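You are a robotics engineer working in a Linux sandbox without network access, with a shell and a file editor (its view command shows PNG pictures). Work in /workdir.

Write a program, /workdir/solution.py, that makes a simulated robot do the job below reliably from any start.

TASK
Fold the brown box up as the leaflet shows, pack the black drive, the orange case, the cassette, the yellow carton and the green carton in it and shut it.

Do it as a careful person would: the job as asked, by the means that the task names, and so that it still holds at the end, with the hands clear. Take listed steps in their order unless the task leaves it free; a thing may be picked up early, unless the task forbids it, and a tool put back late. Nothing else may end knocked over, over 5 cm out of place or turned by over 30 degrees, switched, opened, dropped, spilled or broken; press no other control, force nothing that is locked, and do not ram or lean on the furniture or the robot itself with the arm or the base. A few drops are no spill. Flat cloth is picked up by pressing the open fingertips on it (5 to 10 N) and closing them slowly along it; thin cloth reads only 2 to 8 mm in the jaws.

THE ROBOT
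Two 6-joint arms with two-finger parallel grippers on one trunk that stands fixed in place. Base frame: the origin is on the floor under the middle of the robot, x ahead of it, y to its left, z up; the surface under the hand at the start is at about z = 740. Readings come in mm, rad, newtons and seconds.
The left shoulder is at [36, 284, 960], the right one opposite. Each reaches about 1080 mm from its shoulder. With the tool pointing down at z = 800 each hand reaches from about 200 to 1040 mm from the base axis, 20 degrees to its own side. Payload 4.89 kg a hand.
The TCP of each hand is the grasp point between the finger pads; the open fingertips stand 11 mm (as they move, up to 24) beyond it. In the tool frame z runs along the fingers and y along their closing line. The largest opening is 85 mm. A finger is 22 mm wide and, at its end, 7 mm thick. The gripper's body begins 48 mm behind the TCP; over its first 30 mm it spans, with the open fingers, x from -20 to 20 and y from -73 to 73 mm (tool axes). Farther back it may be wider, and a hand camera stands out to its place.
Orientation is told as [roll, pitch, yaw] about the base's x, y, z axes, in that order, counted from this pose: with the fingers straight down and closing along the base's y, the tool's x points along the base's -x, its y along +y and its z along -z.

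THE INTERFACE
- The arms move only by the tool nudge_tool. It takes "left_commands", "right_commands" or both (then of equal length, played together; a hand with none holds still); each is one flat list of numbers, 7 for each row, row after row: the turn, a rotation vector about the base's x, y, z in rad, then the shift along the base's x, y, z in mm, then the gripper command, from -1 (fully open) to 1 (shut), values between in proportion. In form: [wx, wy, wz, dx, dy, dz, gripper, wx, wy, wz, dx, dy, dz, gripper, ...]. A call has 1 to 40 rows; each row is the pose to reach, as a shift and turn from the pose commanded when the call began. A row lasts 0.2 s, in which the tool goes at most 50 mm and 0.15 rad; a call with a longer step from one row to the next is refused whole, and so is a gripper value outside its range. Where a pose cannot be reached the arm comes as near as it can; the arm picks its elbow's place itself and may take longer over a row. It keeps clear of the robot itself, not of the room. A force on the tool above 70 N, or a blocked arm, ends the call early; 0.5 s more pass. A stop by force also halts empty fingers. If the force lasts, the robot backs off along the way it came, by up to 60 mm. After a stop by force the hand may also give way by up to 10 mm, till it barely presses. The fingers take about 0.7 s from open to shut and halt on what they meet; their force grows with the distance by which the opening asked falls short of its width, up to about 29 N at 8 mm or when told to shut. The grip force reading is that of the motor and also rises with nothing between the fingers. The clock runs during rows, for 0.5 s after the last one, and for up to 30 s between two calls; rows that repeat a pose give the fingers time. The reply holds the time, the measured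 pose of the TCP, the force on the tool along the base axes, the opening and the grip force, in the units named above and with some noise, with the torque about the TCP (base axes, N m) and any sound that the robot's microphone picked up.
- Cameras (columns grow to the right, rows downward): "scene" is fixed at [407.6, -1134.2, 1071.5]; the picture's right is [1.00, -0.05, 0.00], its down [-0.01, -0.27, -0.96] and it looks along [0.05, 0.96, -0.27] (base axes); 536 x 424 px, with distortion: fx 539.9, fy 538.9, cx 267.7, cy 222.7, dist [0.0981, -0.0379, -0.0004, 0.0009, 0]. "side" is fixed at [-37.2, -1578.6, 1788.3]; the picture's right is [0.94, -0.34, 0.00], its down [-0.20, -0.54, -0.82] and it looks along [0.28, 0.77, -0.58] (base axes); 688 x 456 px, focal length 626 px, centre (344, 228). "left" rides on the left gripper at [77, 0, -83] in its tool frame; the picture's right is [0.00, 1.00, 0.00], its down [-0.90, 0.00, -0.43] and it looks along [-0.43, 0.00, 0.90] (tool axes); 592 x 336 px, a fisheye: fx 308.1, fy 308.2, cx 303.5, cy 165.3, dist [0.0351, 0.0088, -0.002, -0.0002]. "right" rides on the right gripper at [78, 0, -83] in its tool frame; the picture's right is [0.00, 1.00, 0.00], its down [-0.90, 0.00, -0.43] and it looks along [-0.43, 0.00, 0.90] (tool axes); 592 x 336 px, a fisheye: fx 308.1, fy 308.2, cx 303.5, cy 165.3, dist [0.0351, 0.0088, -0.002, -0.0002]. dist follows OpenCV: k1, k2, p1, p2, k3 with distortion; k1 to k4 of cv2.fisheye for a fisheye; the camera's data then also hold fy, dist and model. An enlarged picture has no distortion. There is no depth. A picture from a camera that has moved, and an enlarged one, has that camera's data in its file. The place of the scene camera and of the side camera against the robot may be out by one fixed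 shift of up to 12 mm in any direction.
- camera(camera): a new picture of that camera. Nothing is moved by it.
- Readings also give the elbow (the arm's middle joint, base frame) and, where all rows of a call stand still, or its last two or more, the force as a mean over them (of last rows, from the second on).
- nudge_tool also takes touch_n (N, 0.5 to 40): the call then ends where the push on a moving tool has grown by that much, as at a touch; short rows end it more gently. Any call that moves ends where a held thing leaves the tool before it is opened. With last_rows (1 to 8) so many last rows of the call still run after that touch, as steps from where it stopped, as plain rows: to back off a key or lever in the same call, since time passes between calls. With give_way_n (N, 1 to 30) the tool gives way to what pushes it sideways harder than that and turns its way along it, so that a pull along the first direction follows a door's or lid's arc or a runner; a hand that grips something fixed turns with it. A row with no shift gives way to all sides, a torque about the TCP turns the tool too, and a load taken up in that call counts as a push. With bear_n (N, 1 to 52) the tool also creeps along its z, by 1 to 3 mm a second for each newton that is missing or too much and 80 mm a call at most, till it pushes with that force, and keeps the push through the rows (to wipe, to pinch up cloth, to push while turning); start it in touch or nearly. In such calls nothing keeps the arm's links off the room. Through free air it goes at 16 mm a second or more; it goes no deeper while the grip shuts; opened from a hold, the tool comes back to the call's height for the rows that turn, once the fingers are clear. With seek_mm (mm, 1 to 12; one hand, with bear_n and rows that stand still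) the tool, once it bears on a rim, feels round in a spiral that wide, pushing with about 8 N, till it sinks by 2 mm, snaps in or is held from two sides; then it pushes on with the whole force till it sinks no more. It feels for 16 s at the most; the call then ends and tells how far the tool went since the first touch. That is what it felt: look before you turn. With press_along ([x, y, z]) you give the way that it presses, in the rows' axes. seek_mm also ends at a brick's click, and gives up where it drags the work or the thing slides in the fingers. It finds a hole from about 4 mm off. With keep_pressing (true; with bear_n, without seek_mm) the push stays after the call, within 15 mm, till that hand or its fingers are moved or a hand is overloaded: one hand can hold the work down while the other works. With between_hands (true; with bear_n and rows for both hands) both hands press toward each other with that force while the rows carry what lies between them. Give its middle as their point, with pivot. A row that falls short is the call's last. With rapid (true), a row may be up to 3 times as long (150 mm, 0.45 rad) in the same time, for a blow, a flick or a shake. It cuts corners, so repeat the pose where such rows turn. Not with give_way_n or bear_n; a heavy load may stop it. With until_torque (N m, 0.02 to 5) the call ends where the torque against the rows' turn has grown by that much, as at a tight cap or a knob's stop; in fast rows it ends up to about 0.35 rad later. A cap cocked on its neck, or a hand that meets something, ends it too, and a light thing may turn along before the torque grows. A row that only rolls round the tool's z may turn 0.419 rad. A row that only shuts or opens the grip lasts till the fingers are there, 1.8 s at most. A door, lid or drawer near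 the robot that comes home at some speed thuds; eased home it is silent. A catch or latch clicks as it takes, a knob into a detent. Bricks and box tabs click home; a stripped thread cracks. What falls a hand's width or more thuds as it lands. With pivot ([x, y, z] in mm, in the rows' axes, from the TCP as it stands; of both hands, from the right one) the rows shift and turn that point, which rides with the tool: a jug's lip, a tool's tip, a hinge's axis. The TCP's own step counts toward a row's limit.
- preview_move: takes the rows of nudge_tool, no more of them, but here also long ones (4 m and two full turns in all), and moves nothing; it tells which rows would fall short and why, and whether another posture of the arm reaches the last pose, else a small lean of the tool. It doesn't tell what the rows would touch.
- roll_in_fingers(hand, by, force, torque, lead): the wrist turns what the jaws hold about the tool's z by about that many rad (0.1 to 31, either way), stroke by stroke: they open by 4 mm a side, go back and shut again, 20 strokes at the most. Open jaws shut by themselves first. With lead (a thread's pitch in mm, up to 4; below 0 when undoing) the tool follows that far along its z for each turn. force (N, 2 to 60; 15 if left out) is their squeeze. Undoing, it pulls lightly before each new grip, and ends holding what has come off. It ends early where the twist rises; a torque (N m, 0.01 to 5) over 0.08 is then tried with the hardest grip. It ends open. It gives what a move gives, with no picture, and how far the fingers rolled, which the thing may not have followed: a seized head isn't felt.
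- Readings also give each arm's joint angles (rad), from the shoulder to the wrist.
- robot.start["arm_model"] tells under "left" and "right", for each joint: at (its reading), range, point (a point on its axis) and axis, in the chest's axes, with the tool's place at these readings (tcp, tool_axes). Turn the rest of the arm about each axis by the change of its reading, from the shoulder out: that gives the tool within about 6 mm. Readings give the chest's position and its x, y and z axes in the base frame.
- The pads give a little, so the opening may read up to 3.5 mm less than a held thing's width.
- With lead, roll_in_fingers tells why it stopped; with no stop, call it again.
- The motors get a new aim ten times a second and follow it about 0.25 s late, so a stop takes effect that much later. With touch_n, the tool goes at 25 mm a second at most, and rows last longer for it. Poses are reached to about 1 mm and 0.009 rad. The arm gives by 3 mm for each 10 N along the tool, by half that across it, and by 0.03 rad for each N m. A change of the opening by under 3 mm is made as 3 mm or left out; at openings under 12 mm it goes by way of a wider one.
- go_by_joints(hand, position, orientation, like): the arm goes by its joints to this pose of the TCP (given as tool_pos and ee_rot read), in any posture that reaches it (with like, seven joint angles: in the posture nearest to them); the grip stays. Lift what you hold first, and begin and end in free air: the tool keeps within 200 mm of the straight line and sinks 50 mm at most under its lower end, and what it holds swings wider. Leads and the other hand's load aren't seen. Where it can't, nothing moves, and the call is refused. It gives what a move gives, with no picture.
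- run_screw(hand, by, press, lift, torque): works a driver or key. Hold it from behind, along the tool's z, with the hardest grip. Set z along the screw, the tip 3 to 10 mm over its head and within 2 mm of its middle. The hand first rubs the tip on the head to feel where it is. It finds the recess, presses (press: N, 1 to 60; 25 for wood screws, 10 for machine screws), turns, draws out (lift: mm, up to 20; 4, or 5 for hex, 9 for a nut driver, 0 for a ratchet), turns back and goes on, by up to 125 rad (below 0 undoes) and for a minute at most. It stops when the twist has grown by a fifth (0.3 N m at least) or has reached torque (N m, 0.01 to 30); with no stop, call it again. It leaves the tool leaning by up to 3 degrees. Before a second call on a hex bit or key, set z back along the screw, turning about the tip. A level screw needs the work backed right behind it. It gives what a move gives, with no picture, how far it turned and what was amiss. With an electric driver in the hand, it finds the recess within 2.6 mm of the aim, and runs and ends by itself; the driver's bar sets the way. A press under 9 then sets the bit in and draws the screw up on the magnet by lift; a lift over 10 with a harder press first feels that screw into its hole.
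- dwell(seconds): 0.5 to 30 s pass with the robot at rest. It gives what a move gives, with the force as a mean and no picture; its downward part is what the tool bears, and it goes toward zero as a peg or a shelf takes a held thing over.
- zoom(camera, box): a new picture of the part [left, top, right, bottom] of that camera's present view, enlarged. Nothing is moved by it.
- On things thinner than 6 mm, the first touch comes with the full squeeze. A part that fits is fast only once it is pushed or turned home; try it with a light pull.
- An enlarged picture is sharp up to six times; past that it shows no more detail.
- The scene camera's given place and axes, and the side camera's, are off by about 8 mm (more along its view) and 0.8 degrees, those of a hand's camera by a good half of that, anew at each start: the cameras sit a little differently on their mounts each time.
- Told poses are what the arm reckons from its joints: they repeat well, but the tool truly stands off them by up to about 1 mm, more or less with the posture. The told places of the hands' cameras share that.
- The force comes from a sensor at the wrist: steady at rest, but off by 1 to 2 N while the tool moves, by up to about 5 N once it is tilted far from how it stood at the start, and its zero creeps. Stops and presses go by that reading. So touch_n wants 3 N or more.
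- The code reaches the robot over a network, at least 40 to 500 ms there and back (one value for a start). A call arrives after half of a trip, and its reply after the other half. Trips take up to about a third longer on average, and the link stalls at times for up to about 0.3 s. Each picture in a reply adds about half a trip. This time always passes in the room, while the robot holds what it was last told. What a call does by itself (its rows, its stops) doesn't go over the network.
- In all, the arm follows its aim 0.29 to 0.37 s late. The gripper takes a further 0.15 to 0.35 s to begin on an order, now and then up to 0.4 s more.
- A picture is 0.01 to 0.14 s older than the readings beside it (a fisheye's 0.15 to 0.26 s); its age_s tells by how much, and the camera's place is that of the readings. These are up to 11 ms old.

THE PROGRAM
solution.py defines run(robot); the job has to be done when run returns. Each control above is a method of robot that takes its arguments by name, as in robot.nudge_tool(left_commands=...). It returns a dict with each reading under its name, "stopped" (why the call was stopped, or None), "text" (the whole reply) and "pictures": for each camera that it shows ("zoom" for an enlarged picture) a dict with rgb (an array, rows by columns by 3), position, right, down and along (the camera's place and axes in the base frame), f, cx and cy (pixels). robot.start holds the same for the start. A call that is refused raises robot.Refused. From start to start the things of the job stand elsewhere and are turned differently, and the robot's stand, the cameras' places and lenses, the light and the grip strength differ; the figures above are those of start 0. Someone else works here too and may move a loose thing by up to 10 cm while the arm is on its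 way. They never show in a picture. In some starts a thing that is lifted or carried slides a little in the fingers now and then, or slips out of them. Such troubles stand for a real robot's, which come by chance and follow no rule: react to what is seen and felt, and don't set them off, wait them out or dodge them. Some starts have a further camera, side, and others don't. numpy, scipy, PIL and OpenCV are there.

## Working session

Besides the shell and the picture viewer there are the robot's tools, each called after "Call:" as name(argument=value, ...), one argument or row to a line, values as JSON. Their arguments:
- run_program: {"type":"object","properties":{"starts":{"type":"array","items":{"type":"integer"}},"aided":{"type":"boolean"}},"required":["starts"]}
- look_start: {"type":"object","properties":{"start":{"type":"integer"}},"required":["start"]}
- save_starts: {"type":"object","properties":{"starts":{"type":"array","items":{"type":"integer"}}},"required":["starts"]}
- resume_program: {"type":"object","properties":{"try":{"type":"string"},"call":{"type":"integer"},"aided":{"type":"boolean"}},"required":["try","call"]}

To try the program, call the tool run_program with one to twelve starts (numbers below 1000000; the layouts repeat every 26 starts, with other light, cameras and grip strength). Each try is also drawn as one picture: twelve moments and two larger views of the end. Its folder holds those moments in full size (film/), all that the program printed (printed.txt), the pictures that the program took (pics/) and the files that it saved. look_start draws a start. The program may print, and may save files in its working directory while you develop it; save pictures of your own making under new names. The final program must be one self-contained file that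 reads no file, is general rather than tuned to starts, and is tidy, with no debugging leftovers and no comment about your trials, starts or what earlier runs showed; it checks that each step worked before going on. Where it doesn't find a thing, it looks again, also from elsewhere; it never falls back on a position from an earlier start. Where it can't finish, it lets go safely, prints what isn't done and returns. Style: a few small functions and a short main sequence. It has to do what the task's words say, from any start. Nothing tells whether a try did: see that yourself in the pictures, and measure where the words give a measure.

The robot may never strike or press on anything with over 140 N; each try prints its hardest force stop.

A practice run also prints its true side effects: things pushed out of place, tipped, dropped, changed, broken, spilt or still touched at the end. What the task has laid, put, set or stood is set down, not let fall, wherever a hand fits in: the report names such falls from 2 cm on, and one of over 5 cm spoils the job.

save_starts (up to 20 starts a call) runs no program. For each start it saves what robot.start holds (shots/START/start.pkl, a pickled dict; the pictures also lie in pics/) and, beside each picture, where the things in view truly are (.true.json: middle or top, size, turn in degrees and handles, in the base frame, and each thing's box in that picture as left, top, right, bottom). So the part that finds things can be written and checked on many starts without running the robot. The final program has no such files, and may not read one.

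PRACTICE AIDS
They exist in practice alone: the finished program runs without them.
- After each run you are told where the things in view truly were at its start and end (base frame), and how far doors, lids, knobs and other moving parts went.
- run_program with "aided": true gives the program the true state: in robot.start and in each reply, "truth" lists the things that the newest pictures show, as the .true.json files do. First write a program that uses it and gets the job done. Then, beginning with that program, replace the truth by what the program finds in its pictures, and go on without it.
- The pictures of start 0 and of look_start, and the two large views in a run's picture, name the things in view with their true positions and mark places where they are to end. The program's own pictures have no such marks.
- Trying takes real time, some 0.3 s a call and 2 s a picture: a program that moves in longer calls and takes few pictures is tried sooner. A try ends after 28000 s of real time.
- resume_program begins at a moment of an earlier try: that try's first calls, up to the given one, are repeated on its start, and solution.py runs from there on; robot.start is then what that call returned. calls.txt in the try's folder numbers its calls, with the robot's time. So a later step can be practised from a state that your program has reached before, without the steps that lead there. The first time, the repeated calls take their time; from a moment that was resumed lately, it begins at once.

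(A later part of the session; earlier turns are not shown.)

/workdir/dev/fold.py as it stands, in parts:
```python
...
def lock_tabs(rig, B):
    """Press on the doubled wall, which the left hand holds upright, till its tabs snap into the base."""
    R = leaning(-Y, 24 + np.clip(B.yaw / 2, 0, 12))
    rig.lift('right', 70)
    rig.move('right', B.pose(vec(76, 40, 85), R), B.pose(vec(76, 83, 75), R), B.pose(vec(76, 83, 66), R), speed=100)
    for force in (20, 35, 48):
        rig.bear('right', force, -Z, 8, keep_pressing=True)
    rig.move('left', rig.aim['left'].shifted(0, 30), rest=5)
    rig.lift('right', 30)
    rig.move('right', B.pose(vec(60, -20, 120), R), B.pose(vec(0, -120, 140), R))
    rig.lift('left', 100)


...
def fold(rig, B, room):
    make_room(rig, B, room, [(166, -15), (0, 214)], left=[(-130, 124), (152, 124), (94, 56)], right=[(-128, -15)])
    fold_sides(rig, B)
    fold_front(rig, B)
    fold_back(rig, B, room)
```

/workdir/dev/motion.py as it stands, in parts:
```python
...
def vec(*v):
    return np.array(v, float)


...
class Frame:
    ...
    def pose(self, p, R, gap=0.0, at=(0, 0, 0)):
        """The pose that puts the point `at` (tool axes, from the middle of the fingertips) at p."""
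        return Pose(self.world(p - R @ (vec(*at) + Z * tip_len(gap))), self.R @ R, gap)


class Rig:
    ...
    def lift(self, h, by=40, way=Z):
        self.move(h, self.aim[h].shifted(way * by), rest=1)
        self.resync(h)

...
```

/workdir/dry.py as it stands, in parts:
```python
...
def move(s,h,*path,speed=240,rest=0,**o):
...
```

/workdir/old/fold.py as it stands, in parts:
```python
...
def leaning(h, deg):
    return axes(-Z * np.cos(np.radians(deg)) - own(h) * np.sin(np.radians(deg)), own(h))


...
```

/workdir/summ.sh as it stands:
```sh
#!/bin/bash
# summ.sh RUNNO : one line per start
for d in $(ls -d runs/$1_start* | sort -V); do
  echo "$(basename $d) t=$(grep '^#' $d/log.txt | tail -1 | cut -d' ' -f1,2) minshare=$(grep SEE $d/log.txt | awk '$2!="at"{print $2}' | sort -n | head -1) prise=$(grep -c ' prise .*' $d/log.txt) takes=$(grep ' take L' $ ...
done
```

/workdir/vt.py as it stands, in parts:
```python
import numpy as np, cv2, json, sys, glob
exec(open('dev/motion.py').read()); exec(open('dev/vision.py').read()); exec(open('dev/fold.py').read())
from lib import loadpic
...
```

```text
truly, at the start (base frame, mm): brown box middle [588.0, -210.0, 741.0], turned -162.0 degrees; black drive middle [604.0, 184.0, 752.0], turned -83.0 degrees; brown box inside top [589.0, -211.0, 743.0], turned -162.0 degrees; orange case middle [621.0, 103.0, 752.0], turned -91.0 degrees; cassette middle [471.0, 97.0, 752.0], turned -84.0 degrees; yellow carton middle [466.0, 179.0, 757.0], turned -90.0 degrees; green carton middle [546.0, 120.0, 757.0], turned 6.0 degrees; rushes tray middle [539.0, 139.0, 745.0], turned -86.0 degrees; green audio lead middle [711.0, 274.0, 746.0]; red audio lead middle [711.0, 318.0, 746.0]; blue audio lead middle [711.0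, 362.0, 746.0]; green audio plug middle [791.0, 260.0, 751.0], turned 90.0 degrees; audio lead tray middle [750.0, 338.0, 745.0], turned -90.0 degrees; red audio plug middle [791.0, 304.0, 751.0], turned 90.0 degrees; brown box right side middle [472.0, -247.0, 741.0], turned to 0.0 degrees (shut 90.0, open 0.0); yellow audio lead middle [711.0, 406.0, 746.0]
truly, at the end (base frame, mm): brown box middle [578.0, -203.0, 741.0], turned -165.0 degrees; black drive middle [531.0, -201.0, 751.0], turned -75.0 degrees; brown box inside top [578.0, -204.0, 743.0], turned -165.0 degrees; orange case middle [555.0, -255.0, 751.0], turned -165.0 degrees; cassette middle [619.0, -194.0, 751.0], turned -75.0 degrees; yellow carton middle [625.0, -244.0, 756.0], turned -75.0 degrees; green carton middle [598.0, -144.0, 756.0], turned -75.0 degrees; brown box back wall middle [601.0, -287.0, 767.0], turned to 87.5 degrees (shut 90.0, open 0.0); brown box lid middle [580.0, -209.0, 792.0], turned to 92.8 degrees (shut 90.0, open 0.0); brown box left back ear middle [665.0, -266.0, 767.0], turned to 89.4 degrees (shut 90.0, open 0.0); brown box right back ear middle [534.0, -301.0, 767.0], turned to 89.5 degrees (shut 90.0, open 0.0); brown box left lid wing middle [668.0, -183.0, 772.0], turned to 90.3 degrees (shut 90.0, open 0.0); brown box right lid wing middle [490.0, -230.0, 772.0], turned to 89.2 degrees (shut 90.0, open 0.0); brown box right side middle [485.0, -228.0, 767.0], turned to 90.3 degrees (shut 90.0, open 0.0); brown box left side middle [671.0, -177.0, 767.0], turned to 89.4 degrees (shut 90.0, open 0.0); brown box wall top middle [556.0, -122.0, 793.0], turned to 88.7 degrees (shut 90.0, open 0.0)
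truly, parts that move: brown box right side turns from 90 (shut) to 0 (open) degrees: 0 at the start, 0 to 153.2 on the way, 90.3 at the end; brown box right front ear turns from 90 (shut) to 0 (open) degrees: -0 at the start, -53.1 to 150.8 on the way, 89.6 at the end; brown box right back ear turns from 90 (shut) to 0 (open) degrees: 0 at the start, -53 to 149.7 on the way, 89.5 at the end; brown box front wall turns from 90 (shut) to 0 (open) degrees: -0 at the start, -0.1 to 90.5 on the way, 89.4 at the end; brown box back wall turns from 90 (shut) to 0 (open) degrees: -0 at the start, -4.8 to 90.5 on the way, 87.5 at the end; brown box wall top turns from 90 (shut) to 0 (open) degrees: -0 at the start, -0 to 92.7 on the way, 88.7 at the end; brown box right lid wing turns from 90 (shut) to 0 (open) degrees: 0 at the start, 0 to 154.2 on the way, 89.2 at the end; brown box lid turns from 90 (shut) to 0 (open) degrees: 0 at the start, -0.5 to 92.8 on the way, 92.8 at the end

start 61: the program ran to its end; ended at 703 s after 302 calls; force stops 0; side effects: none; picture: runs/034_start61/film.png
truly, at the start (base frame, mm): brown box middle [456.0, -201.0, 741.0], turned -160.0 degrees; black drive middle [602.0, 195.0, 752.0], turned -71.0 degrees; brown box inside top [457.0, -202.0, 743.0], turned -160.0 degrees; orange case middle [636.0, 120.0, 752.0], turned -79.0 degrees; cassette middle [491.0, 82.0, 752.0], turned -72.0 degrees; yellow carton middle [468.0, 161.0, 757.0], turned -78.0 degrees; green carton middle [559.0, 120.0, 757.0], turned 18.0 degrees; brown box left back ear middle [609.0, -264.0, 741.0], turned to 0.0 degrees (shut 90.0, open 0.0); brown box back wall middle [495.0, -306.0, 741.0], turned to -0.0 degrees (shut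 90.0, open 0.0); brown box left side middle [571.0, -159.0, 741.0], turned to 0.0 degrees (shut 90.0, open 0.0); brown box left lid wing middle [638.0, -371.0, 741.0], turned to 0.0 degrees (shut 90.0, open 0.0); brown box lid middle [531.0, -407.0, 741.0], turned to 0.0 degrees (shut 90.0, open 0.0); box leaflet middle [829.0, -323.0, 873.0], turned -96.0 degrees; green audio lead middle [661.0, 324.0, 746.0]; brown box right back ear middle [380.0, -347.0, 741.0], turned to 0.0 degrees (shut 90.0, open 0.0); rushes tray middle [548.0, 138.0, 745.0], turned -74.0 degrees
truly, at the end (base frame, mm): brown box middle [466.0, -191.0, 741.0], turned -157.0 degrees; black drive middle [419.0, -196.0, 751.0], turned -68.0 degrees; brown box inside top [466.0, -193.0, 743.0], turned -157.0 degrees; orange case middle [450.0, -248.0, 751.0], turned -157.0 degrees; cassette middle [506.0, -178.0, 751.0], turned -67.0 degrees; yellow carton middle [518.0, -227.0, 756.0], turned -67.0 degrees; green carton middle [479.0, -131.0, 756.0], turned -67.0 degrees; brown box back wall middle [499.0, -272.0, 767.0], turned to 87.5 degrees (shut 90.0, open 0.0); brown box lid middle [468.0, -198.0, 792.0], turned to 92.8 degrees (shut 90.0, open 0.0); brown box right back ear middle [435.0, -295.0, 767.0], turned to 89.5 degrees (shut 90.0, open 0.0); brown box left back ear middle [561.0, -242.0, 767.0], turned to 89.4 degrees (shut 90.0, open 0.0); brown box right lid wing middle [382.0, -230.0, 772.0], turned to 90.1 degrees (shut 90.0, open 0.0); brown box left lid wing middle [552.0, -160.0, 772.0], turned to 90.5 degrees (shut 90.0, open 0.0); brown box right side middle [377.0, -228.0, 767.0], turned to 89.8 degrees (shut 90.0, open 0.0); brown box left side middle [555.0,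 -154.0, 767.0], turned to 89.6 degrees (shut 90.0, open 0.0); brown box wall top middle [434.0, -114.0, 792.0], turned to 91.7 degrees (shut 90.0, open 0.0)
truly, parts that move: brown box left back ear turns from 90 (shut) to 0 (open) degrees: 0 at the start, -57.1 to 152.4 on the way, 89.4 at the end; brown box back wall turns from 90 (shut) to 0 (open) degrees: -0 at the start, -1.5 to 90.5 on the way, 87.5 at the end; brown box left side turns from 90 (shut) to 0 (open) degrees: 0 at the start, 0 to 154.5 on the way, 89.6 at the end; brown box left lid wing turns from 90 (shut) to 0 (open) degrees: 0 at the start, 0 to 156.9 on the way, 90.5 at the end; brown box lid turns from 90 (shut) to 0 (open) degrees: 0 at the start, -0.3 to 92.8 on the way, 92.8 at the end; brown box right back ear turns from 90 (shut) to 0 (open) degrees: 0 at the start, -55 to 151.2 on the way, 89.5 at the end; brown box left front ear turns from 90 (shut) to 0 (open) degrees: -0 at the start, -57.1 to 150.9 on the way, 89.6 at the end; brown box right lid wing turns from 90 (shut) to 0 (open) degrees: 0 at the start, 0 to 156 on the way, 90.1 at the end

start 45: the program ran to its end; ended at 768 s after 347 calls; force stops 0; side effects: none; picture: runs/034_start45/film.png
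truly, at the start (base frame, mm): brown box middle [391.0, -257.0, 741.0], turned 172.0 degrees; black drive middle [453.0, 126.0, 752.0], turned -89.0 degrees; brown box inside top [391.0, -259.0, 743.0], turned 172.0 degrees; orange case middle [462.0, 44.0, 752.0], turned -97.0 degrees; cassette middle [313.0, 52.0, 752.0], turned -90.0 degrees; yellow carton middle [315.0, 135.0, 757.0], turned -96.0 degrees; green carton middle [389.0, 68.0, 757.0], turned 0.0 degrees; box leaflet middle [664.0, -414.0, 873.0], turned -100.0 degrees; brown box left back ear middle [497.0, -384.0, 741.0], turned to 0.0 degrees (shut 90.0, open 0.0); brown box left side middle [512.0, -273.0, 741.0], turned to 0.0 degrees (shut 90.0, open 0.0); brown box left lid wing middle [472.0, -492.0, 741.0], turned to 0.0 degrees (shut 90.0, open 0.0); green audio lead middle [561.0, 224.0, 746.0]; red audio lead middle [561.0, 268.0, 746.0]; green audio plug middle [641.0, 210.0, 751.0], turned 90.0 degrees; red audio plug middle [641.0, 254.0, 751.0], turned 90.0 degrees; blue audio lead middle [561.0, 312.0, 746.0]
truly, at the end (base frame, mm): brown box middle [494.0, -139.0, 741.0], turned 174.0 degrees; black drive middle [451.0, -122.0, 751.0], turned -96.0 degrees; brown box inside top [494.0, -141.0, 743.0], turned 174.0 degrees; orange case middle [453.0, -180.0, 751.0], turned 173.0 degrees; cassette middle [536.0, -146.0, 751.0], turned -96.0 degrees; yellow carton middle [523.0, -195.0, 756.0], turned -96.0 degrees; green carton middle [534.0, -91.0, 756.0], turned -96.0 degrees; brown box back wall middle [484.0, -226.0, 767.0], turned to 87.5 degrees (shut 90.0, open 0.0); brown box lid middle [493.0, -146.0, 792.0], turned to 92.5 degrees (shut 90.0, open 0.0); brown box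 left back ear middle [552.0, -230.0, 767.0], turned to 89.4 degrees (shut 90.0, open 0.0); brown box right back ear middle [417.0, -215.0, 767.0], turned to 89.4 degrees (shut 90.0, open 0.0); brown box left lid wing middle [585.0, -153.0, 773.0], turned to 90.8 degrees (shut 90.0, open 0.0); brown box right lid wing middle [402.0, -133.0, 773.0], turned to 90.1 degrees (shut 90.0, open 0.0); brown box left side middle [590.0, -150.0, 767.0], turned to 89.6 degrees (shut 90.0, open 0.0); brown box right side middle [398.0, -128.0, 767.0], turned to 89.6 degrees (shut 90.0, open 0.0); box leaflet middle [664.0, -414.0, 873.0], turned -100.0 degrees
truly, parts that move: brown box left back ear turns from 90 (shut) to 0 (open) degrees: 0 at the start, -51.7 to 150.8 on the way, 89.4 at the end; brown box left side turns from 90 (shut) to 0 (open) degrees: 0 at the start, 0 to 152.9 on the way, 89.6 at the end; brown box left lid wing turns from 90 (shut) to 0 (open) degrees: 0 at the start, 0 to 157.6 on the way, 90.8 at the end; brown box back wall turns from 90 (shut) to 0 (open) degrees: -0 at the start, -1.6 to 90.5 on the way, 87.5 at the end; brown box left front ear turns from 90 (shut) to 0 (open) degrees: -0 at the start, -51.8 to 150.8 on the way, 89.6 at the end; brown box lid turns from 90 (shut) to 0 (open) degrees: 0 at the start, -0.3 to 92.5 on the way, 92.5 at the end; brown box front wall turns from 90 (shut) to 0 (open) degrees: -0 at the start, -0.1 to 90.5 on the way, 89.5 at the end; brown box right side turns from 90 (shut) to 0 (open) degrees: 0 at the start, 0 to 151.3 on the way, 89.6 at the end

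start 26: the program ran to its end; ended at 771 s after 335 calls; force stops 0; side effects: none; picture: runs/034_start26/film.png
truly, at the start (base frame, mm): brown box middle [410.0, -282.0, 741.0], turned 157.0 degrees; black drive middle [498.0, 90.0, 752.0], turned -87.0 degrees; brown box inside top [409.0, -284.0, 743.0], turned 157.0 degrees; orange case middle [510.0, 8.0, 752.0], turned -95.0 degrees; cassette middle [360.0, 12.0, 752.0], turned -88.0 degrees; yellow carton middle [360.0, 95.0, 757.0], turned -94.0 degrees; green carton middle [436.0, 30.0, 757.0], turned 2.0 degrees; box leaflet middle [735.0, -479.0, 873.0], turned -84.0 degrees; brown box left side middle [523.0, -329.0, 741.0], turned to 0.0 degrees (shut 90.0, open 0.0); brown box left back ear middle [480.0, -432.0, 741.0], turned to 0.0 degrees (shut 90.0, open 0.0); green audio lead middle [611.0, 174.0, 746.0]; red audio lead middle [611.0, 218.0, 746.0]; blue audio lead middle [611.0, 262.0, 746.0]; green audio plug middle [691.0, 160.0, 751.0], turned 90.0 degrees; audio lead tray middle [650.0, 238.0, 745.0], turned -90.0 degrees; brown box left front ear middle [565.0, -225.0, 741.0], turned to -0.0 degrees (shut 90.0, open 0.0)
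truly, at the end (base frame, mm): brown box middle [520.0, -217.0, 741.0], turned 168.0 degrees; black drive middle [480.0, -197.0, 751.0], turned -102.0 degrees; brown box inside top [520.0, -219.0, 743.0], turned 168.0 degrees; orange case middle [475.0, -256.0, 751.0], turned 168.0 degrees; cassette middle [562.0, -228.0, 751.0], turned -102.0 degrees; yellow carton middle [544.0, -275.0, 756.0], turned -101.0 degrees; green carton middle [564.0, -176.0, 756.0], turned -102.0 degrees; brown box back wall middle [502.0, -303.0, 767.0], turned to 87.5 degrees (shut 90.0, open 0.0); brown box lid middle [518.0, -224.0, 792.0], turned to 92.6 degrees (shut 90.0, open 0.0); brown box right back ear middle [436.0, -285.0, 767.0], turned to 89.4 degrees (shut 90.0, open 0.0); brown box left back ear middle [570.0, -313.0, 767.0], turned to 89.4 degrees (shut 90.0, open 0.0); brown box right lid wing middle [429.0, -202.0, 772.0], turned to 90.4 degrees (shut 90.0, open 0.0); brown box left lid wing middle [609.0, -240.0, 772.0], turned to 91.8 degrees (shut 90.0, open 0.0); brown box right side middle [425.0, -198.0, 767.0], turned to 89.6 degrees (shut 90.0, open 0.0); brown box left side middle [615.0, -237.0, 767.0], turned to 89.6 degrees (shut 90.0, open 0.0); brown box wall top middle [537.0, -135.0, 793.0], turned to 88.1 degrees (shut 90.0, open 0.0)
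truly, parts that move: brown box left side turns from 90 (shut) to 0 (open) degrees: 0 at the start, 0 to 153.1 on the way, 89.6 at the end; brown box left back ear turns from 90 (shut) to 0 (open) degrees: 0 at the start, -52.5 to 149.4 on the way, 89.4 at the end; brown box left front ear turns from 90 (shut) to 0 (open) degrees: -0 at the start, -52.6 to 151.3 on the way, 89.6 at the end; brown box left lid wing turns from 90 (shut) to 0 (open) degrees: 0 at the start, 0 to 159.3 on the way, 91.8 at the end; brown box back wall turns from 90 (shut) to 0 (open) degrees: -0 at the start, -1.4 to 90.5 on the way, 87.5 at the end; brown box front wall turns from 90 (shut) to 0 (open) degrees: -0 at the start, -0.1 to 90.5 on the way, 89.4 at the end; brown box wall top turns from 90 (shut) to 0 (open) degrees: -0 at the start, -0 to 95.1 on the way, 88.1 at the end; brown box right side turns from 90 (shut) to 0 (open) degrees: 0 at the start, 0 to 152.6 on the way, 89.6 at the end

start 32: the program ran to its end; ended at 723 s after 333 calls; force stops 0; side effects: none; picture: runs/034_start32/film.png
truly, at the start (base frame, mm): brown box middle [517.0, -314.0, 741.0], turned 146.0 degrees; black drive middle [379.0, 166.0, 752.0], turned 15.0 degrees; brown box inside top [516.0, -316.0, 743.0], turned 146.0 degrees; orange case middle [457.0, 195.0, 752.0], turned 7.0 degrees; cassette middle [484.0, 47.0, 752.0], turned 14.0 degrees; yellow carton middle [402.0, 30.0, 757.0], turned 8.0 degrees; green carton middle [450.0, 118.0, 757.0], turned 104.0 degrees; box leaflet middle [825.0, -438.0, 873.0], turned -109.0 degrees; brown box left side middle [619.0, -382.0, 741.0], turned to 0.0 degrees (shut 90.0, open 0.0); brown box left front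 ear middle [681.0, -288.0, 741.0], turned to -0.0 degrees (shut 90.0, open 0.0); brown box left back ear middle [557.0, -475.0, 741.0], turned to 0.0 degrees (shut 90.0, open 0.0); brown box front wall middle [579.0, -221.0, 741.0], turned to -0.0 degrees (shut 90.0, open 0.0); brown box wall top middle [595.0, -196.0, 741.0], turned to -0.0 degrees (shut 90.0, open 0.0); red audio lead middle [661.0, 268.0, 746.0]; green audio lead middle [661.0, 224.0, 746.0]; blue audio lead middle [661.0, 312.0, 746.0]
truly, at the end (base frame, mm): brown box middle [542.0, -230.0, 741.0], turned 163.0 degrees; black drive middle [506.0, -205.0, 751.0], turned 73.0 degrees; brown box inside top [541.0, -232.0, 743.0], turned 163.0 degrees; orange case middle [493.0, -263.0, 751.0], turned -17.0 degrees; cassette middle [584.0, -246.0, 751.0], turned 73.0 degrees; yellow carton middle [559.0, -289.0, 756.0], turned -107.0 degrees; green carton middle [590.0, -191.0, 756.0], turned 73.0 degrees; brown box back wall middle [516.0, -314.0, 767.0], turned to 87.5 degrees (shut 90.0, open 0.0); brown box lid middle [539.0, -237.0, 792.0], turned to 92.7 degrees (shut 90.0, open 0.0); brown box right back ear middle [452.0, -290.0, 767.0], turned to 89.4 degrees (shut 90.0, open 0.0); brown box left back ear middle [582.0, -330.0, 767.0], turned to 89.4 degrees (shut 90.0, open 0.0); brown box right lid wing middle [452.0, -207.0, 772.0], turned to 88.1 degrees (shut 90.0, open 0.0); brown box left lid wing middle [628.0, -261.0, 772.0], turned to 91.8 degrees (shut 90.0, open 0.0); brown box right side middle [449.0, -202.0, 767.0], turned to 89.6 degrees (shut 90.0, open 0.0); brown box left side middle [634.0, -259.0, 767.0], turned to 89.6 degrees (shut 90.0, open 0.0); brown box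 wall top middle [566.0, -151.0, 793.0], turned to 87.9 degrees (shut 90.0, open 0.0)
truly, parts that move: brown box left side turns from 90 (shut) to 0 (open) degrees: 0 at the start, 0 to 155.4 on the way, 89.6 at the end; brown box left front ear turns from 90 (shut) to 0 (open) degrees: -0 at the start, -60.2 to 149.4 on the way, 89.6 at the end; brown box left back ear turns from 90 (shut) to 0 (open) degrees: 0 at the start, -60.2 to 150.1 on the way, 89.4 at the end; brown box front wall turns from 90 (shut) to 0 (open) degrees: -0 at the start, -0.1 to 90.5 on the way, 89.5 at the end; brown box wall top turns from 90 (shut) to 0 (open) degrees: -0 at the start, -0 to 95.1 on the way, 87.9 at the end; brown box inner wall turns from 90 (shut) to 0 (open) degrees: -0 at the start, -0 to 153.8 on the way, 91.6 at the end; brown box back wall turns from 90 (shut) to 0 (open) degrees: -0 at the start, -1.7 to 90.5 on the way, 87.5 at the end; brown box left lid wing turns from 90 (shut) to 0 (open) degrees: 0 at the start, 0 to 159.4 on the way, 91.8 at the end

start 69: the program ran to its end; ended at 772 s after 320 calls; force stops 0; side effects: none; picture: runs/034_start69/film.png
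truly, at the start (base frame, mm): brown box middle [441.0, -282.0, 741.0], turned -161.0 degrees; black drive middle [425.0, 4.0, 752.0], turned -179.0 degrees; brown box inside top [441.0, -283.0, 743.0], turned -161.0 degrees; orange case middle [342.0, -5.0, 752.0], turned 173.0 degrees; cassette middle [352.0, 145.0, 752.0], turned 180.0 degrees; yellow carton middle [435.0, 142.0, 757.0], turned 174.0 degrees; green carton middle [367.0, 69.0, 757.0], turned -90.0 degrees; green audio lead middle [611.0, 175.0, 746.0]; red audio lead middle [611.0, 219.0, 746.0]; box leaflet middle [767.0, -479.0, 873.0], turned -91.0 degrees; blue audio lead middle [611.0, 263.0, 746.0]; brown box left back ear middle [592.0, -348.0, 741.0], turned to 0.0 degrees (shut 90.0, open 0.0); brown box left lid wing middle [618.0, -457.0, 741.0], turned to 0.0 degrees (shut 90.0, open 0.0); green audio plug middle [691.0, 160.0, 751.0], turned 90.0 degrees; red audio plug middle [691.0, 204.0, 751.0], turned 90.0 degrees; audio lead tray middle [650.0, 238.0, 745.0], turned -90.0 degrees
truly, at the end (base frame, mm): brown box middle [505.0, -240.0, 741.0], turned 180.0 degrees; black drive middle [462.0, -227.0, 751.0], turned -90.0 degrees; brown box inside top [505.0, -241.0, 743.0], turned 180.0 degrees; orange case middle [469.0, -286.0, 751.0], turned 180.0 degrees; cassette middle [548.0, -242.0, 751.0], turned -90.0 degrees; yellow carton middle [539.0, -291.0, 756.0], turned 90.0 degrees; green carton middle [541.0, -189.0, 756.0], turned -90.0 degrees; brown box back wall middle [505.0, -327.0, 767.0], turned to 87.5 degrees (shut 90.0, open 0.0); brown box lid middle [505.0, -247.0, 793.0], turned to 92.4 degrees (shut 90.0, open 0.0); brown box right back ear middle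 [437.0, -323.0, 767.0], turned to 89.5 degrees (shut 90.0, open 0.0); brown box left back ear middle [573.0, -323.0, 767.0], turned to 89.4 degrees (shut 90.0, open 0.0); brown box right lid wing middle [413.0, -243.0, 773.0], turned to 89.5 degrees (shut 90.0, open 0.0); brown box left lid wing middle [596.0, -244.0, 773.0], turned to 92.0 degrees (shut 90.0, open 0.0); brown box right side middle [409.0, -240.0, 767.0], turned to 90.1 degrees (shut 90.0, open 0.0); brown box left side middle [602.0, -240.0, 767.0], turned to 89.7 degrees (shut 90.0, open 0.0); brown box wall top middle [505.0, -156.0, 793.0], turned to 82.9 degrees (shut 90.0, open 0.0)
truly, parts that move: brown box left back ear turns from 90 (shut) to 0 (open) degrees: 0 at the start, -50.1 to 149.7 on the way, 89.4 at the end; brown box left lid wing turns from 90 (shut) to 0 (open) degrees: 0 at the start, 0 to 159.4 on the way, 92 at the end; brown box back wall turns from 90 (shut) to 0 (open) degrees: -0 at the start, -0.9 to 90.5 on the way, 87.5 at the end; brown box lid turns from 90 (shut) to 0 (open) degrees: 0 at the start, -0.4 to 92.4 on the way, 92.4 at the end; brown box left side turns from 90 (shut) to 0 (open) degrees: 0 at the start, 0 to 152.5 on the way, 89.7 at the end; brown box lid flap turns from 90 (shut) to 0 (open) degrees: 0 at the start, 0 to 104.1 on the way, 87.2 at the end; brown box left front ear turns from 90 (shut) to 0 (open) degrees: -0 at the start, -50.1 to 151.9 on the way, 89.6 at the end; brown box front wall turns from 90 (shut) to 0 (open) degrees: -0 at the start, -0.1 to 90.5 on the way, 89.5 at the end

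start 54: the program ran to its end; ended at 801 s after 335 calls; force stops 0; side effects: none; picture: runs/034_start54/film.png
truly, at the start (base frame, mm): brown box middle [421.0, -126.0, 741.0], turned 160.0 degrees; black drive middle [448.0, 240.0, 752.0], turned -87.0 degrees; brown box inside top [421.0, -128.0, 743.0], turned 160.0 degrees; orange case middle [460.0, 158.0, 752.0], turned -95.0 degrees; cassette middle [310.0, 162.0, 752.0], turned -88.0 degrees; yellow carton middle [310.0, 245.0, 757.0], turned -94.0 degrees; green carton middle [386.0, 180.0, 757.0], turned 2.0 degrees; blue audio plug middle [691.0, 422.0, 751.0], turned 90.0 degrees; red audio plug middle [691.0, 378.0, 751.0], turned 90.0 degrees; blue audio plug middle [641.0, 398.0, 751.0], turned 90.0 degrees; yellow audio plug middle [691.0, 466.0, 751.0], turned 90.0 degrees; yellow audio plug middle [641.0, 442.0, 751.0], turned 90.0 degrees; green audio plug middle [691.0, 334.0, 751.0], turned 90.0 degrees; red audio plug middle [641.0, 354.0, 751.0], turned 90.0 degrees; brown box left front ear middle [575.0, -63.0, 741.0], turned to -0.0 degrees (shut 90.0, open 0.0); green audio plug middle [641.0, 310.0, 751.0], turned 90.0 degrees
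truly, at the end (base frame, mm): brown box middle [463.0, -110.0, 741.0], turned 180.0 degrees; black drive middle [419.0, -96.0, 751.0], turned -90.0 degrees; brown box inside top [463.0, -111.0, 743.0], turned 180.0 degrees; orange case middle [426.0, -156.0, 751.0], turned -180.0 degrees; cassette middle [506.0, -112.0, 751.0], turned -90.0 degrees; yellow carton middle [498.0, -163.0, 756.0], turned -91.0 degrees; green carton middle [497.0, -60.0, 756.0], turned -90.0 degrees; brown box back wall middle [463.0, -197.0, 767.0], turned to 87.5 degrees (shut 90.0, open 0.0); brown box lid middle [463.0, -117.0, 792.0], turned to 92.6 degrees (shut 90.0, open 0.0); brown box right back ear middle [395.0, -193.0, 767.0], turned to 89.4 degrees (shut 90.0, open 0.0); brown box left back ear middle [531.0, -193.0, 767.0], turned to 89.4 degrees (shut 90.0, open 0.0); brown box right lid wing middle [371.0, -113.0, 772.0], turned to 90.2 degrees (shut 90.0, open 0.0); brown box left lid wing middle [555.0, -114.0, 772.0], turned to 91.4 degrees (shut 90.0, open 0.0); brown box right side middle [367.0, -110.0, 767.0], turned to 89.6 degrees (shut 90.0, open 0.0); brown box left side middle [560.0, -110.0, 767.0], turned to 89.6 degrees (shut 90.0, open 0.0); box leaflet middle [678.0, -341.0, 873.0], turned -88.0 degrees
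truly, parts that move: brown box left front ear turns from 90 (shut) to 0 (open) degrees: -0 at the start, -59.7 to 150 on the way, 89.6 at the end; brown box left side turns from 90 (shut) to 0 (open) degrees: 0 at the start, 0 to 155.2 on the way, 89.6 at the end; brown box front wall turns from 90 (shut) to 0 (open) degrees: -0 at the start, -0.1 to 90.5 on the way, 89.5 at the end; brown box wall top turns from 90 (shut) to 0 (open) degrees: -0 at the start, -0 to 95.1 on the way, 88 at the end; brown box inner wall turns from 90 (shut) to 0 (open) degrees: -0 at the start, -0 to 154.6 on the way, 91.5 at the end; brown box left back ear turns from 90 (shut) to 0 (open) degrees: 0 at the start, -59.6 to 149.9 on the way, 89.4 at the end; brown box left lid wing turns from 90 (shut) to 0 (open) degrees: 0 at the start, 0 to 158.2 on the way, 91.4 at the end; brown box back wall turns from 90 (shut) to 0 (open) degrees: -0 at the start, -1.6 to 90.5 on the way, 87.5 at the end

start 56: the program ran to its end; ended at 746 s after 335 calls; force stops 0; side effects: none; picture: runs/034_start56/film.png
truly, at the start (base frame, mm): brown box middle [349.0, -161.0, 741.0], turned -170.0 degrees; black drive middle [366.0, 150.0, 752.0], turned 174.0 degrees; brown box inside top [349.0, -162.0, 743.0], turned -170.0 degrees; orange case middle [283.0, 152.0, 752.0], turned 166.0 degrees; cassette middle [311.0, 299.0, 752.0], turned 173.0 degrees; yellow carton middle [393.0, 286.0, 757.0], turned 167.0 degrees; green carton middle [317.0, 221.0, 757.0], turned -97.0 degrees; brown box left front ear middle [451.0, -29.0, 741.0], turned to -0.0 degrees (shut 90.0, open 0.0); brown box left side middle [469.0, -140.0, 741.0], turned to 0.0 degrees (shut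 90.0, open 0.0); yellow audio lead middle [561.0, 406.0, 746.0]; yellow audio plug middle [641.0, 392.0, 751.0], turned 90.0 degrees; yellow audio plug middle [691.0, 416.0, 751.0], turned 90.0 degrees; brown box front wall middle [330.0, -50.0, 741.0], turned to -0.0 degrees (shut 90.0, open 0.0); brown box wall top middle [325.0, -21.0, 741.0], turned to -0.0 degrees (shut 90.0, open 0.0); blue audio lead middle [561.0, 362.0, 746.0]; brown box inner wall middle [321.0, 7.0, 741.0], turned to -0.0 degrees (shut 90.0, open 0.0)
truly, at the end (base frame, mm): brown box middle [451.0, -93.0, 741.0], turned -178.0 degrees; black drive middle [409.0, -82.0, 751.0], turned -87.0 degrees; brown box inside top [451.0, -95.0, 743.0], turned -178.0 degrees; orange case middle [418.0, -140.0, 751.0], turned -178.0 degrees; cassette middle [496.0, -94.0, 751.0], turned -88.0 degrees; yellow carton middle [489.0, -143.0, 756.0], turned 92.0 degrees; green carton middle [484.0, -40.0, 756.0], turned -88.0 degrees; brown box back wall middle [455.0, -181.0, 767.0], turned to 87.5 degrees (shut 90.0, open 0.0); brown box lid middle [452.0, -100.0, 792.0], turned to 92.5 degrees (shut 90.0, open 0.0); brown box right back ear middle [387.0, -179.0, 767.0], turned to 89.4 degrees (shut 90.0, open 0.0); brown box left back ear middle [523.0, -174.0, 767.0], turned to 89.4 degrees (shut 90.0, open 0.0); brown box right lid wing middle [360.0, -101.0, 773.0], turned to 90.3 degrees (shut 90.0, open 0.0); brown box left lid wing middle [543.0, -93.0, 773.0], turned to 92.0 degrees (shut 90.0, open 0.0); brown box right side middle [355.0, -97.0, 767.0], turned to 89.6 degrees (shut 90.0, open 0.0); brown box left side middle [548.0, -89.0, 767.0], turned to 89.6 degrees (shut 90.0, open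 0.0); brown box wall top middle [448.0, -10.0, 793.0], turned to 87.9 degrees (shut 90.0, open 0.0)
truly, parts that move: brown box left front ear turns from 90 (shut) to 0 (open) degrees: -0 at the start, -52.6 to 150.8 on the way, 89.6 at the end; brown box left side turns from 90 (shut) to 0 (open) degrees: 0 at the start, 0 to 153.2 on the way, 89.6 at the end; brown box front wall turns from 90 (shut) to 0 (open) degrees: -0 at the start, -0.1 to 90.5 on the way, 89.5 at the end; brown box wall top turns from 90 (shut) to 0 (open) degrees: -0 at the start, -0 to 94.8 on the way, 87.9 at the end; brown box inner wall turns from 90 (shut) to 0 (open) degrees: -0 at the start, -0 to 153.4 on the way, 91.7 at the end; brown box left back ear turns from 90 (shut) to 0 (open) degrees: 0 at the start, -52.6 to 151 on the way, 89.4 at the end; brown box left lid wing turns from 90 (shut) to 0 (open) degrees: 0 at the start, 0 to 159.8 on the way, 92 at the end; brown box back wall turns from 90 (shut) to 0 (open) degrees: -0 at the start, -1.1 to 90.5 on the way, 87.5 at the end

start 60: the program ran to its end; ended at 686 s after 322 calls; force stops 0; side effects: none; picture: runs/034_start60/film.png
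truly, at the start (base frame, mm): brown box middle [605.0, -164.0, 741.0], turned -171.0 degrees; black drive middle [598.0, 232.0, 752.0], turned -88.0 degrees; brown box inside top [605.0, -165.0, 743.0], turned -171.0 degrees; orange case middle [609.0, 150.0, 752.0], turned -96.0 degrees; cassette middle [459.0, 157.0, 752.0], turned -89.0 degrees; yellow carton middle [460.0, 240.0, 757.0], turned -95.0 degrees; green carton middle [535.0, 173.0, 757.0], turned 1.0 degrees; brown box right side middle [484.0, -182.0, 741.0], turned to 0.0 degrees (shut 90.0, open 0.0); brown box right front ear middle [467.0, -71.0, 741.0], turned to -0.0 degrees (shut 90.0, open 0.0); brown box front wall middle [588.0, -53.0, 741.0], turned to -0.0 degrees (shut 90.0, open 0.0); brown box right back ear middle [501.0, -292.0, 741.0], turned to 0.0 degrees (shut 90.0, open 0.0); brown box back wall middle [622.0, -275.0, 741.0], turned to -0.0 degrees (shut 90.0, open 0.0); brown box wall top middle [584.0, -24.0, 741.0], turned to -0.0 degrees (shut 90.0, open 0.0); brown box inner wall middle [579.0, 4.0, 741.0], turned to -0.0 degrees (shut 90.0, open 0.0); brown box left side middle [726.0, -145.0, 741.0], turned to 0.0 degrees (shut 90.0, open 0.0); brown box left front ear middle [709.0, -34.0, 741.0], turned to -0.0 degrees (shut 90.0, open 0.0)
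truly, at the end (base frame, mm): brown box middle [591.0, -163.0, 741.0], turned -172.0 degrees; black drive middle [545.0, -157.0, 751.0], turned -82.0 degrees; brown box inside top [591.0, -165.0, 743.0], turned -172.0 degrees; orange case middle [562.0, -214.0, 751.0], turned -171.0 degrees; cassette middle [634.0, -160.0, 751.0], turned -82.0 degrees; yellow carton middle [634.0, -209.0, 756.0], turned -82.0 degrees; green carton middle [619.0, -108.0, 756.0], turned -82.0 degrees; brown box back wall middle [603.0, -250.0, 767.0], turned to 87.5 degrees (shut 90.0, open 0.0); brown box lid middle [592.0, -170.0, 792.0], turned to 92.6 degrees (shut 90.0, open 0.0); brown box left back ear middle [670.0, -236.0, 767.0], turned to 89.5 degrees (shut 90.0, open 0.0); brown box right back ear middle [535.0, -255.0, 767.0], turned to 89.5 degrees (shut 90.0, open 0.0); brown box left lid wing middle [683.0, -154.0, 772.0], turned to 89.8 degrees (shut 90.0, open 0.0); brown box right lid wing middle [501.0, -179.0, 772.0], turned to 90.4 degrees (shut 90.0, open 0.0); brown box left side middle [687.0, -150.0, 767.0], turned to 90.0 degrees (shut 90.0, open 0.0); brown box right side middle [496.0, -176.0, 767.0], turned to 90.1 degrees (shut 90.0, open 0.0); brown box wall top middle [580.0, -80.0, 793.0], turned to 89.8 degrees (shut 90.0, open 0.0)
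truly, parts that move: brown box right side turns from 90 (shut) to 0 (open) degrees: 0 at the start, 0 to 155.2 on the way, 90.1 at the end; brown box right front ear turns from 90 (shut) to 0 (open) degrees: -0 at the start, -59.9 to 153.4 on the way, 89.6 at the end; brown box front wall turns from 90 (shut) to 0 (open) degrees: -0 at the start, -0.1 to 90.5 on the way, 89.4 at the end; brown box right back ear turns from 90 (shut) to 0 (open) degrees: 0 at the start, -59.9 to 148.6 on the way, 89.5 at the end; brown box back wall turns from 90 (shut) to 0 (open) degrees: -0 at the start, -0.8 to 90.5 on the way, 87.5 at the end; brown box wall top turns from 90 (shut) to 0 (open) degrees: -0 at the start, -0 to 94.7 on the way, 89.8 at the end; brown box inner wall turns from 90 (shut) to 0 (open) degrees: -0 at the start, -0 to 153.5 on the way, 89.6 at the end; brown box left side turns from 90 (shut) to 0 (open) degrees: 0 at the start, 0 to 152.7 on the way, 90 at the end
```

```bash
cd /workdir && ./summ.sh 034 | cut -c1-130; for s in 43 69 51 61 60; do echo "== $s"; grep -B1 -E "lock_tabs" runs/034_start$s/log.txt | grep -E "lock_tabs|HEARD|roll_in" | cut -c1-130; done; grep -c "click" runs/03[134]_start*/log.txt | tr '\n' ' ' | sed 's/runs\///g; s/\/log.txt//g'; grep -h "click" runs/03[134]_start*/log.txt | sort | uniq -c
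```

```text
034_start26 t=#334 771s minshare=0.89 prise=42 takes=25 notfound=4 reach=0 thud=0 stops=1 | 
034_start32 t=#332 723s minshare=0.90 prise=42 takes=25 notfound=4 reach=0 thud=0 stops=0 | 
034_start43 t=#319 670s minshare=0.91 prise=42 takes=25 notfound=5 reach=0 thud=0 stops=1 | 
034_start45 t=#346 768s minshare=0.81 prise=42 takes=25 notfound=8 reach=0 thud=0 stops=1 | 
034_start49 t=#326 856s minshare=0.85 prise=42 takes=25 notfound=6 reach=0 thud=0 stops=4 | 
034_start50 t=#354 773s minshare=0.87 prise=42 takes=30 notfound=2 reach=0 thud=0 stops=1 | 
034_start51 t=#319 727s minshare=0.88 prise=42 takes=25 notfound=1 reach=0 thud=0 stops=1 | 
034_start54 t=#334 801s minshare=0.85 prise=42 takes=25 notfound=4 reach=0 thud=0 stops=1 | 
034_start56 t=#334 746s minshare=0.91 prise=42 takes=25 notfound=4 reach=0 thud=0 stops=1 | 
034_start60 t=#321 686s minshare=0.91 prise=42 takes=25 notfound=5 reach=0 thud=0 stops=0 | 
034_start61 t=#301 702s minshare=0.91 prise=42 takes=25 notfound=1 reach=0 thud=0 stops=1 | 
034_start69 t=#319 771s minshare=0.91 prise=42 takes=25 notfound=5 reach=0 thud=0 stops=0 | 
== 43
#98 215s roll_in L [-10.3  79.4  27. ] F[-1.7 -7.5 10.9] g17 ri=36 s-=87
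#99 216s lock_tabs R [ -0.1 -34.8  64.6] F[ 0.6 -0.4 -0.3] g0 ri=47 OFF 11
#100 219s lock_tabs R [76.3 83.8 66.6] F[0.5 0.2 0.4] g0 ri=51 s+=88
#101 222s lock_tabs R [76.9 81.7 56.7] F[-0.6 -1.8 15.5] g0 ri=56 in=120
#103 224s lock_tabs R [77.9 79.6 53.7] F[-3.9 -4.2 26.8] g0 ri=71 in=109
#104 227s lock_tabs R [78.8 78.5 52. ] F[-5.5 -7.5 45. ] g0 
    HEARD heard: click, click
#105 230s lock_tabs L [-10.5  84.1  22.3] F[ 0.2  1.  -0.2] g30 ri=84 in=96
#106 231s lock_tabs R [76.8 81.7 50.6] F[ 0.4  0.2 -0.7] g0  OFF 31
#107 233s lock_tabs R [   0.3 -119.1  140.4] F[ 0.6  0.2 -0.3] g0 
#108 235s lock_tabs L [-10.7  84.1 122.3] F[ 0.3 -0.3 -0.7] g30 
== 69
#98 247s roll_in L [-9.6 78.9 27.9] F[  0.3 -11.3  10.1] g19 ri=32 in=124 s+=86 s-=86 OFF 8
#99 249s lock_tabs R [ -0.7 -34.1  65.6] F[ 2.1 -0.3 -0.1] g0 ri=48 OFF 10
#100 252s lock_tabs R [76.2 82.9 65.3] F[2.9 0.  1.6] g0 ri=52
#101 255s lock_tabs R [77.3 81.3 55.9] F[ 1.8 -2.3 14.7] g0 ri=57 in=120
    HEARD heard: click, click
#102 258s lock_tabs R [78.3 80.5 50.5] F[ 0.1 -5.1 30.3] g0 ri=79 in=100
#104 262s lock_tabs R [78.6 78.4 40.4] F[ 1.8 -7.6  3.5] g0 ri=88 in=92 s+=89 s-=89
#105 266s lock_tabs L [-9.6 89.6 22.1] F[ 0.5 -0.8  0.5] g30 
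#106 267s lock_tabs R [78.6 81.3 55.1] F[2.3 0.3 0.3] g0  OFF 16
#107 269s lock_tabs R [   0.1 -120.3  139.7] F[2.7 0.2 1.6] g0 
#108 271s lock_tabs L [ -9.2  85.  122.1] F[-0.2 -0.9 -0.6] g30 
== 51
#106 245s roll_in L [-9.7 80.7 22.8] F[-0.2 -7.3  3.9] g13 ri=47 e++=90 s+=87
#107 246s lock_tabs R [ -0.1 -34.4  62.6] F[ 0.1 -2.2 -0.2] g0 ri=53 s-=87 OFF 13
#108 249s lock_tabs R [75.9 83.2 66. ] F[-0.2 -2.8  0.2] g0 
#109 252s lock_tabs R [76.8 81.5 55.6] F[-1.5 -3.5 14.9] g0 ri=57 in=120
#111 255s lock_tabs R [77.8 79.5 53.1] F[-5.1 -6.8 27.8] g0 ri=67 in=113
#112 258s lock_tabs R [78.8 79.  52.1] F[-8.2 -8.5 46.1] g0 
    HEARD heard: click, click
#113 261s lock_tabs L [-9.1 84.8 21.7] F[0.  0.7 0.1] g30 ri=93 in=88 ba=-5
#114 262s lock_tabs R [76.5 82.4 58. ] F[-0.3 -2.5  0.1] g0 ba=0 OFF 24
#115 264s lock_tabs R [   0.1 -120.5  139.9] F[ 0.9 -2.7  0.2] g0 
#116 266s lock_tabs L [ -9.1  84.  122.1] F[ 0.1  0.5 -0.6] g30 
== 61
#98 231s roll_in L [-9.9 82.  24.2] F[ 0.4 -4.4  5.5] g13 ri=48 s+=87 s-=87
#99 234s lock_tabs R [ -1.  -34.7  63.6] F[-0.2  0.9 -1.2] g0 ri=53 in=122 OFF 12
#100 237s lock_tabs R [76.2 82.9 66.1] F[ 0.1  0.3 -0.5] g0 
#101 240s lock_tabs R [77.4 81.3 55.9] F[-2.6 -2.  15.1] g0 ri=58
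    HEARD heard: click, click
#102 242s lock_tabs R [78.2 79.8 52.2] F[-4.6 -3.4 27.7] g0 ri=82 in=99
#103 245s lock_tabs R [79.3 78.8 49.7] F[-7.9 -5.4 44.4] g0 ri=95 in=86 s+=90 s-=90
#104 248s lock_tabs L [-9.9 83.9 21.4] F[ 0.  -0.3 -0.4] g30 
#105 249s lock_tabs R [77.7 82.1 46.9] F[-0.1 -0.1  0. ] g0  OFF 33
#106 251s lock_tabs R [  -0.5 -120.3  140.1] F[-0.2  0.1 -0.6] g0 
#107 252s lock_tabs L [ -9.8  83.5 121.7] F[-0.3 -0.5 -0.7] g30 
== 60
#106 232s roll_in L [-9.3 78.4 27.3] F[ -0.5 -10.5   9.6] g19 ri=30 fr=90 OFF 8
#107 234s lock_tabs R [ -0.6 -34.5  61.8] F[-0.7  0.2 -1.4] g0 ri=46 s-=87 OFF 14
#108 236s lock_tabs R [77.1 82.9 66. ] F[ 0.2  0.3 -1.1] g0 ri=51
#109 239s lock_tabs R [77.3 82.7 56.3] F[-4.5 -1.7 14.7] g0 ri=56 in=120
    HEARD heard: click, click
#111 242s lock_tabs R [78.8 81.4 53.3] F[-3.8 -2.3 26.3] g0 ri=83 in=97 s+=89
#112 244s lock_tabs R [79.  81.4 51.9] F[-8.3 -2.7 45.9] g0 ri=94 in=86
#113 247s lock_tabs L [-8.5 83.9 22.9] F[-0.1  0.1  0.3] g30 s-=90
#114 248s lock_tabs R [76.6 82.4 59.8] F[-0.8  0.  -1.3] g0  OFF 22
#115 250s lock_tabs R [   0.  -119.3  139.3] F[-0.6  0.5 -1.4] g0 
#116 251s lock_tabs L [ -8.5  84.2 122.6] F[-0.6 -0.6 -0.3] g30 
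031_start27:1 031_start28:1 031_start29:1 031_start30:1 031_start31:0 031_start33:1 031_start34:1 031_start35:1 031_start36:0 031_start37:1 031_start38:0 031_start39:1 033_start31:1 033_start35:1 033_start36:1 033_start38:1 033_start40:1 033_start41:1 033_start42:1 033_start43:0 033_start44:1 033_start46:1 033_start47:1 033_start48:1 034_start26:1 034_start32:1 034_start43:1 034_start45:1 034_start49:1 034_start50:1 034_start51:1 034_start54:1 034_start56:1 034_start60:1 034_start61:1 034_start69:1      32     HEARD heard: click, click
```

```bash
cd /workdir && for s in 26 43 45 49 50 51 54 56 61; do grep -A1 STOP runs/034_start$s/log.txt | awk -v s=$s '/STOP/{t=$0; getline; if (t !~ /held thing/ || $0 ~ /lower|take/) print s, substr(t,25,50) " | " substr($0,1,130)}'; done; for s in 45 49 50; do grep -E "SPOT" runs/034_start$s/log.txt | awk '{q=$3; if (q !~ /^q/) q=$4; printf "%s %s; ", substr($2,1,3), q}'; echo; done; python3 - <<'E'
p='dev/fold.py'; s=open(p).read()
old=s[s.index("    R = leaning(-Y, 24"):s.index("    for force in (20, 35, 48)")]
s=s.replace(old,"""    extra = np.clip(B.yaw / 3, 0, 10)  # the more the box is turned, the nearer the two wrists come
    R, y = leaning(-Y, 22 + extra), 83 + 0.4 * extra
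    rig.lift('right', 70)
    rig.move('right', *(B.pose(vec(76, *p), R) for p in ((40, 85), (y, 75), (y, 66))), speed=100)
""")
open(p,'w').write(s)
E
cat res.py; python3 dry.py 9 15 17 25 | cut -c1-250; grep -n "roll_in" runs/034_start43/log.txt | tail -2; grep -n "roll_in" runs/034_start69/log.txt | tail -2
```

```text
26 13 (left hand): the force on the tool changed by a | #263 619s lower L [43.6 -2.3 16.7] F[-0.1  0.1  1.6] g50  thing [44.1 -2.4 12. ] yaw -0 tilt 1
43 13 (left hand): the force on the tool changed by a | #206 456s lower L [-44.6  12.8  12.4] F[0.4 0.2 2.1] g46  thing [-42.6  12.7  12. ] yaw -1 tilt 1
45 13 (left hand): the force on the tool changed by a | #293 659s lower L [ 35.  -52.3  18.1] F[ 0.8 -1.   1.2] g68  thing [ 34.7 -52.6  17. ] yaw 0 tilt 0
49 13 (left hand): the force on the tool changed by a | #215 586s lower L [-45.   12.7   8.3] F[-0.2 -0.5 -0.3] g46  thing [-44.   12.1  12. ] yaw -0 tilt 0
49 13 (left hand): the force on the tool changed by a | #239 642s lower L [-36.3 -45.1   8.7] F[-0.4 -0.8  0.9] g40  thing [-36.8 -46.7  12. ] yaw 90 tilt 0
49 13 (left hand): the force on the tool changed by a | #257 685s lower L [43.3 -2.7  8.5] F[-0.1 -0.2  0.7] g50  thing [43.6 -3.5 12. ] yaw -0 tilt 0
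49 13 (left hand): the force on the tool changed by a | #295 778s lower L [35.2 50.7 19.4] F[0.3 0.  0.3] g68  thing [34.6 50.7 17. ] yaw -0 tilt 1
50 10 (left hand): the force on the tool changed by a | #249 560s take L [-266.6  267.8   15.1] F[0.5 0.6 1.7] g52  thing [-217.3  293.7   12. ] yaw 104 tilt 0
51 13 (left hand): the force on the tool changed by a | #270 624s lower L [ 35.  -52.   18.9] F[-0.1  0.   0.3] g68  thing [ 34.4 -51.1  17. ] yaw -0 tilt 0
54 13 (left hand): the force on the tool changed by a | #223 556s lower L [-44.7  12.6   8.6] F[ 0.5  0.  -0.2] g46  thing [-43.9  12.4  12. ] yaw 0 tilt 0
56 13 (left hand): the force on the tool changed by a | #241 556s lower L [-35.7 -45.    7.9] F[0.1 0.1 0.8] g40  thing [-35.4 -45.   12. ] yaw 90 tilt 0
61 13 (left hand): the force on the tool changed by a | #216 517s lower L [-35.4 -46.   13.4] F[ 0.3 -1.2  1.2] g40  thing [-36.  -46.8  12. ] yaw 90 tilt 0
bla q0.76; bla q0.69; bla q0.97; ora q0.00; ora q0.00; ora q0.66; ora q0.68; ora q0.74; cas q0.75; cas q0.79; cas q0.84; yel q0.52; yel q0.40; yel q0.59; yel q0.90; yel q0.61; gre q-0.24; gre q-0.25; gre q0.80; gre q0.97; gre q0.78; 
bla q0.92; bla q0.77; bla q0.91; ora q0.00; ora q0.26; ora q-0.35; ora q0.58; ora q0.77; ora q0.82; cas q0.68; cas q0.85; cas q0.71; yel q0.75; yel q0.83; yel q0.76; gre q0.20; gre q0.56; gre q0.99; gre q0.90; 
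bla q0.77; bla q0.89; bla q1.01; ora q0.74; ora q0.97; ora q0.85; ora q0.98; ora q0.83; cas q0.28; cas q0.78; cas q0.63; cas q0.86; yel q0.78; yel q1.05; yel q0.76; gre q-0.35; gre q0.70; gre q0.97; gre q0.79; 
"""res.py RUN CALL 'code' : builds solution.py that restores the state of that run at that call and runs code."""
import sys,pickle,subprocess
run,call,code=sys.argv[1],int(sys.argv[2]),sys.argv[3]
tr=[t for t in pickle.load(open(f'runs/{run}/tracks.pkl','rb')) if t[0]<=call][-1]
folds={k:float(v) for k,v in tr[6].items()}
open('dev/m_res.py','w').write(f'''
def run(robot):
    rig = Rig(robot); G['n'] = {call + 1}
    for h, m in {tr[4]!r}.items(): rig.mount[h][:] = m
    for h in HANDS: rig.aim[h].gap = 0 if rig.aim[h].gap < 2 else rig.aim[h].gap
    B = Box(*{[float(v) for v in tr[5]]!r}); B.folds = {folds!r}; G['B'] = B
    try:
        {code}
    except (Unfinished, Snag, robot.Refused) as trouble:
        print('Not done:', trouble)
''')
subprocess.run(['./mk.sh','dev/m_res.py'])
9  [457,-200,20 o7 f61 s0] [457,-200,20 o38 f37 s0] [457,-200,20 o59 f44 s0] {} 
     ARMS lock_tabs/lift:r=17(w3/knuckle) lock_tabs:r=17(w3/knuckle) lock_tabs:l=17(w3/knuckle)
15  [446,-259,8 o23 f26 s1] [485,-192,-1 o36 f18 s1] [485,-192,-1 o71 f63 s0] {} 
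     ARMS lock_tabs/lift:r=15(w3/knuckle) lock_tabs:r=15(w3/knuckle) lock_tabs:l=15(w3/knuckle)
17  [441,-282,19 o10 f21 s15] [498,-243,0 o34 f15 s1] [498,-243,0 o74 f76 s0] {'prise/travel:r:near': 4, 'prise:r:near': 3, 'push_over:r:near': 1} 
     ARMS lock_tabs/lift:r=17(w3/knuckle) lock_tabs:r=6(w2/w2) lock_tabs:l=6(w2/w2)
25  [582,-209,18 o9 f48 s0] [576,-215,15 o18 f15 s0] [576,-215,15 o45 f68 s4] {} 
     ARMS lock_tabs/lift:r=17(w3/knuckle) lock_tabs:r=17(w3/knuckle) lock_tabs:l=17(w3/knuckle)
92:#97 214s roll_in L [-10.5  76.3  30. ] F[-1.9 -5.6 14.3] g23 ri=21 OFF 8
93:#98 215s roll_in L [-10.3  79.4  27. ] F[-1.7 -7.5 10.9] g17 ri=36 s-=87
92:#97 245s roll_in L [-9.6 75.1 32.9] F[-0.2 -7.3 19. ] g26 ri=19 in=120 OFF 11
93:#98 247s roll_in L [-9.6 78.9 27.9] F[  0.3 -11.3  10.1] g19 ri=32 in=124 s+=86 s-=86 OFF 8
```

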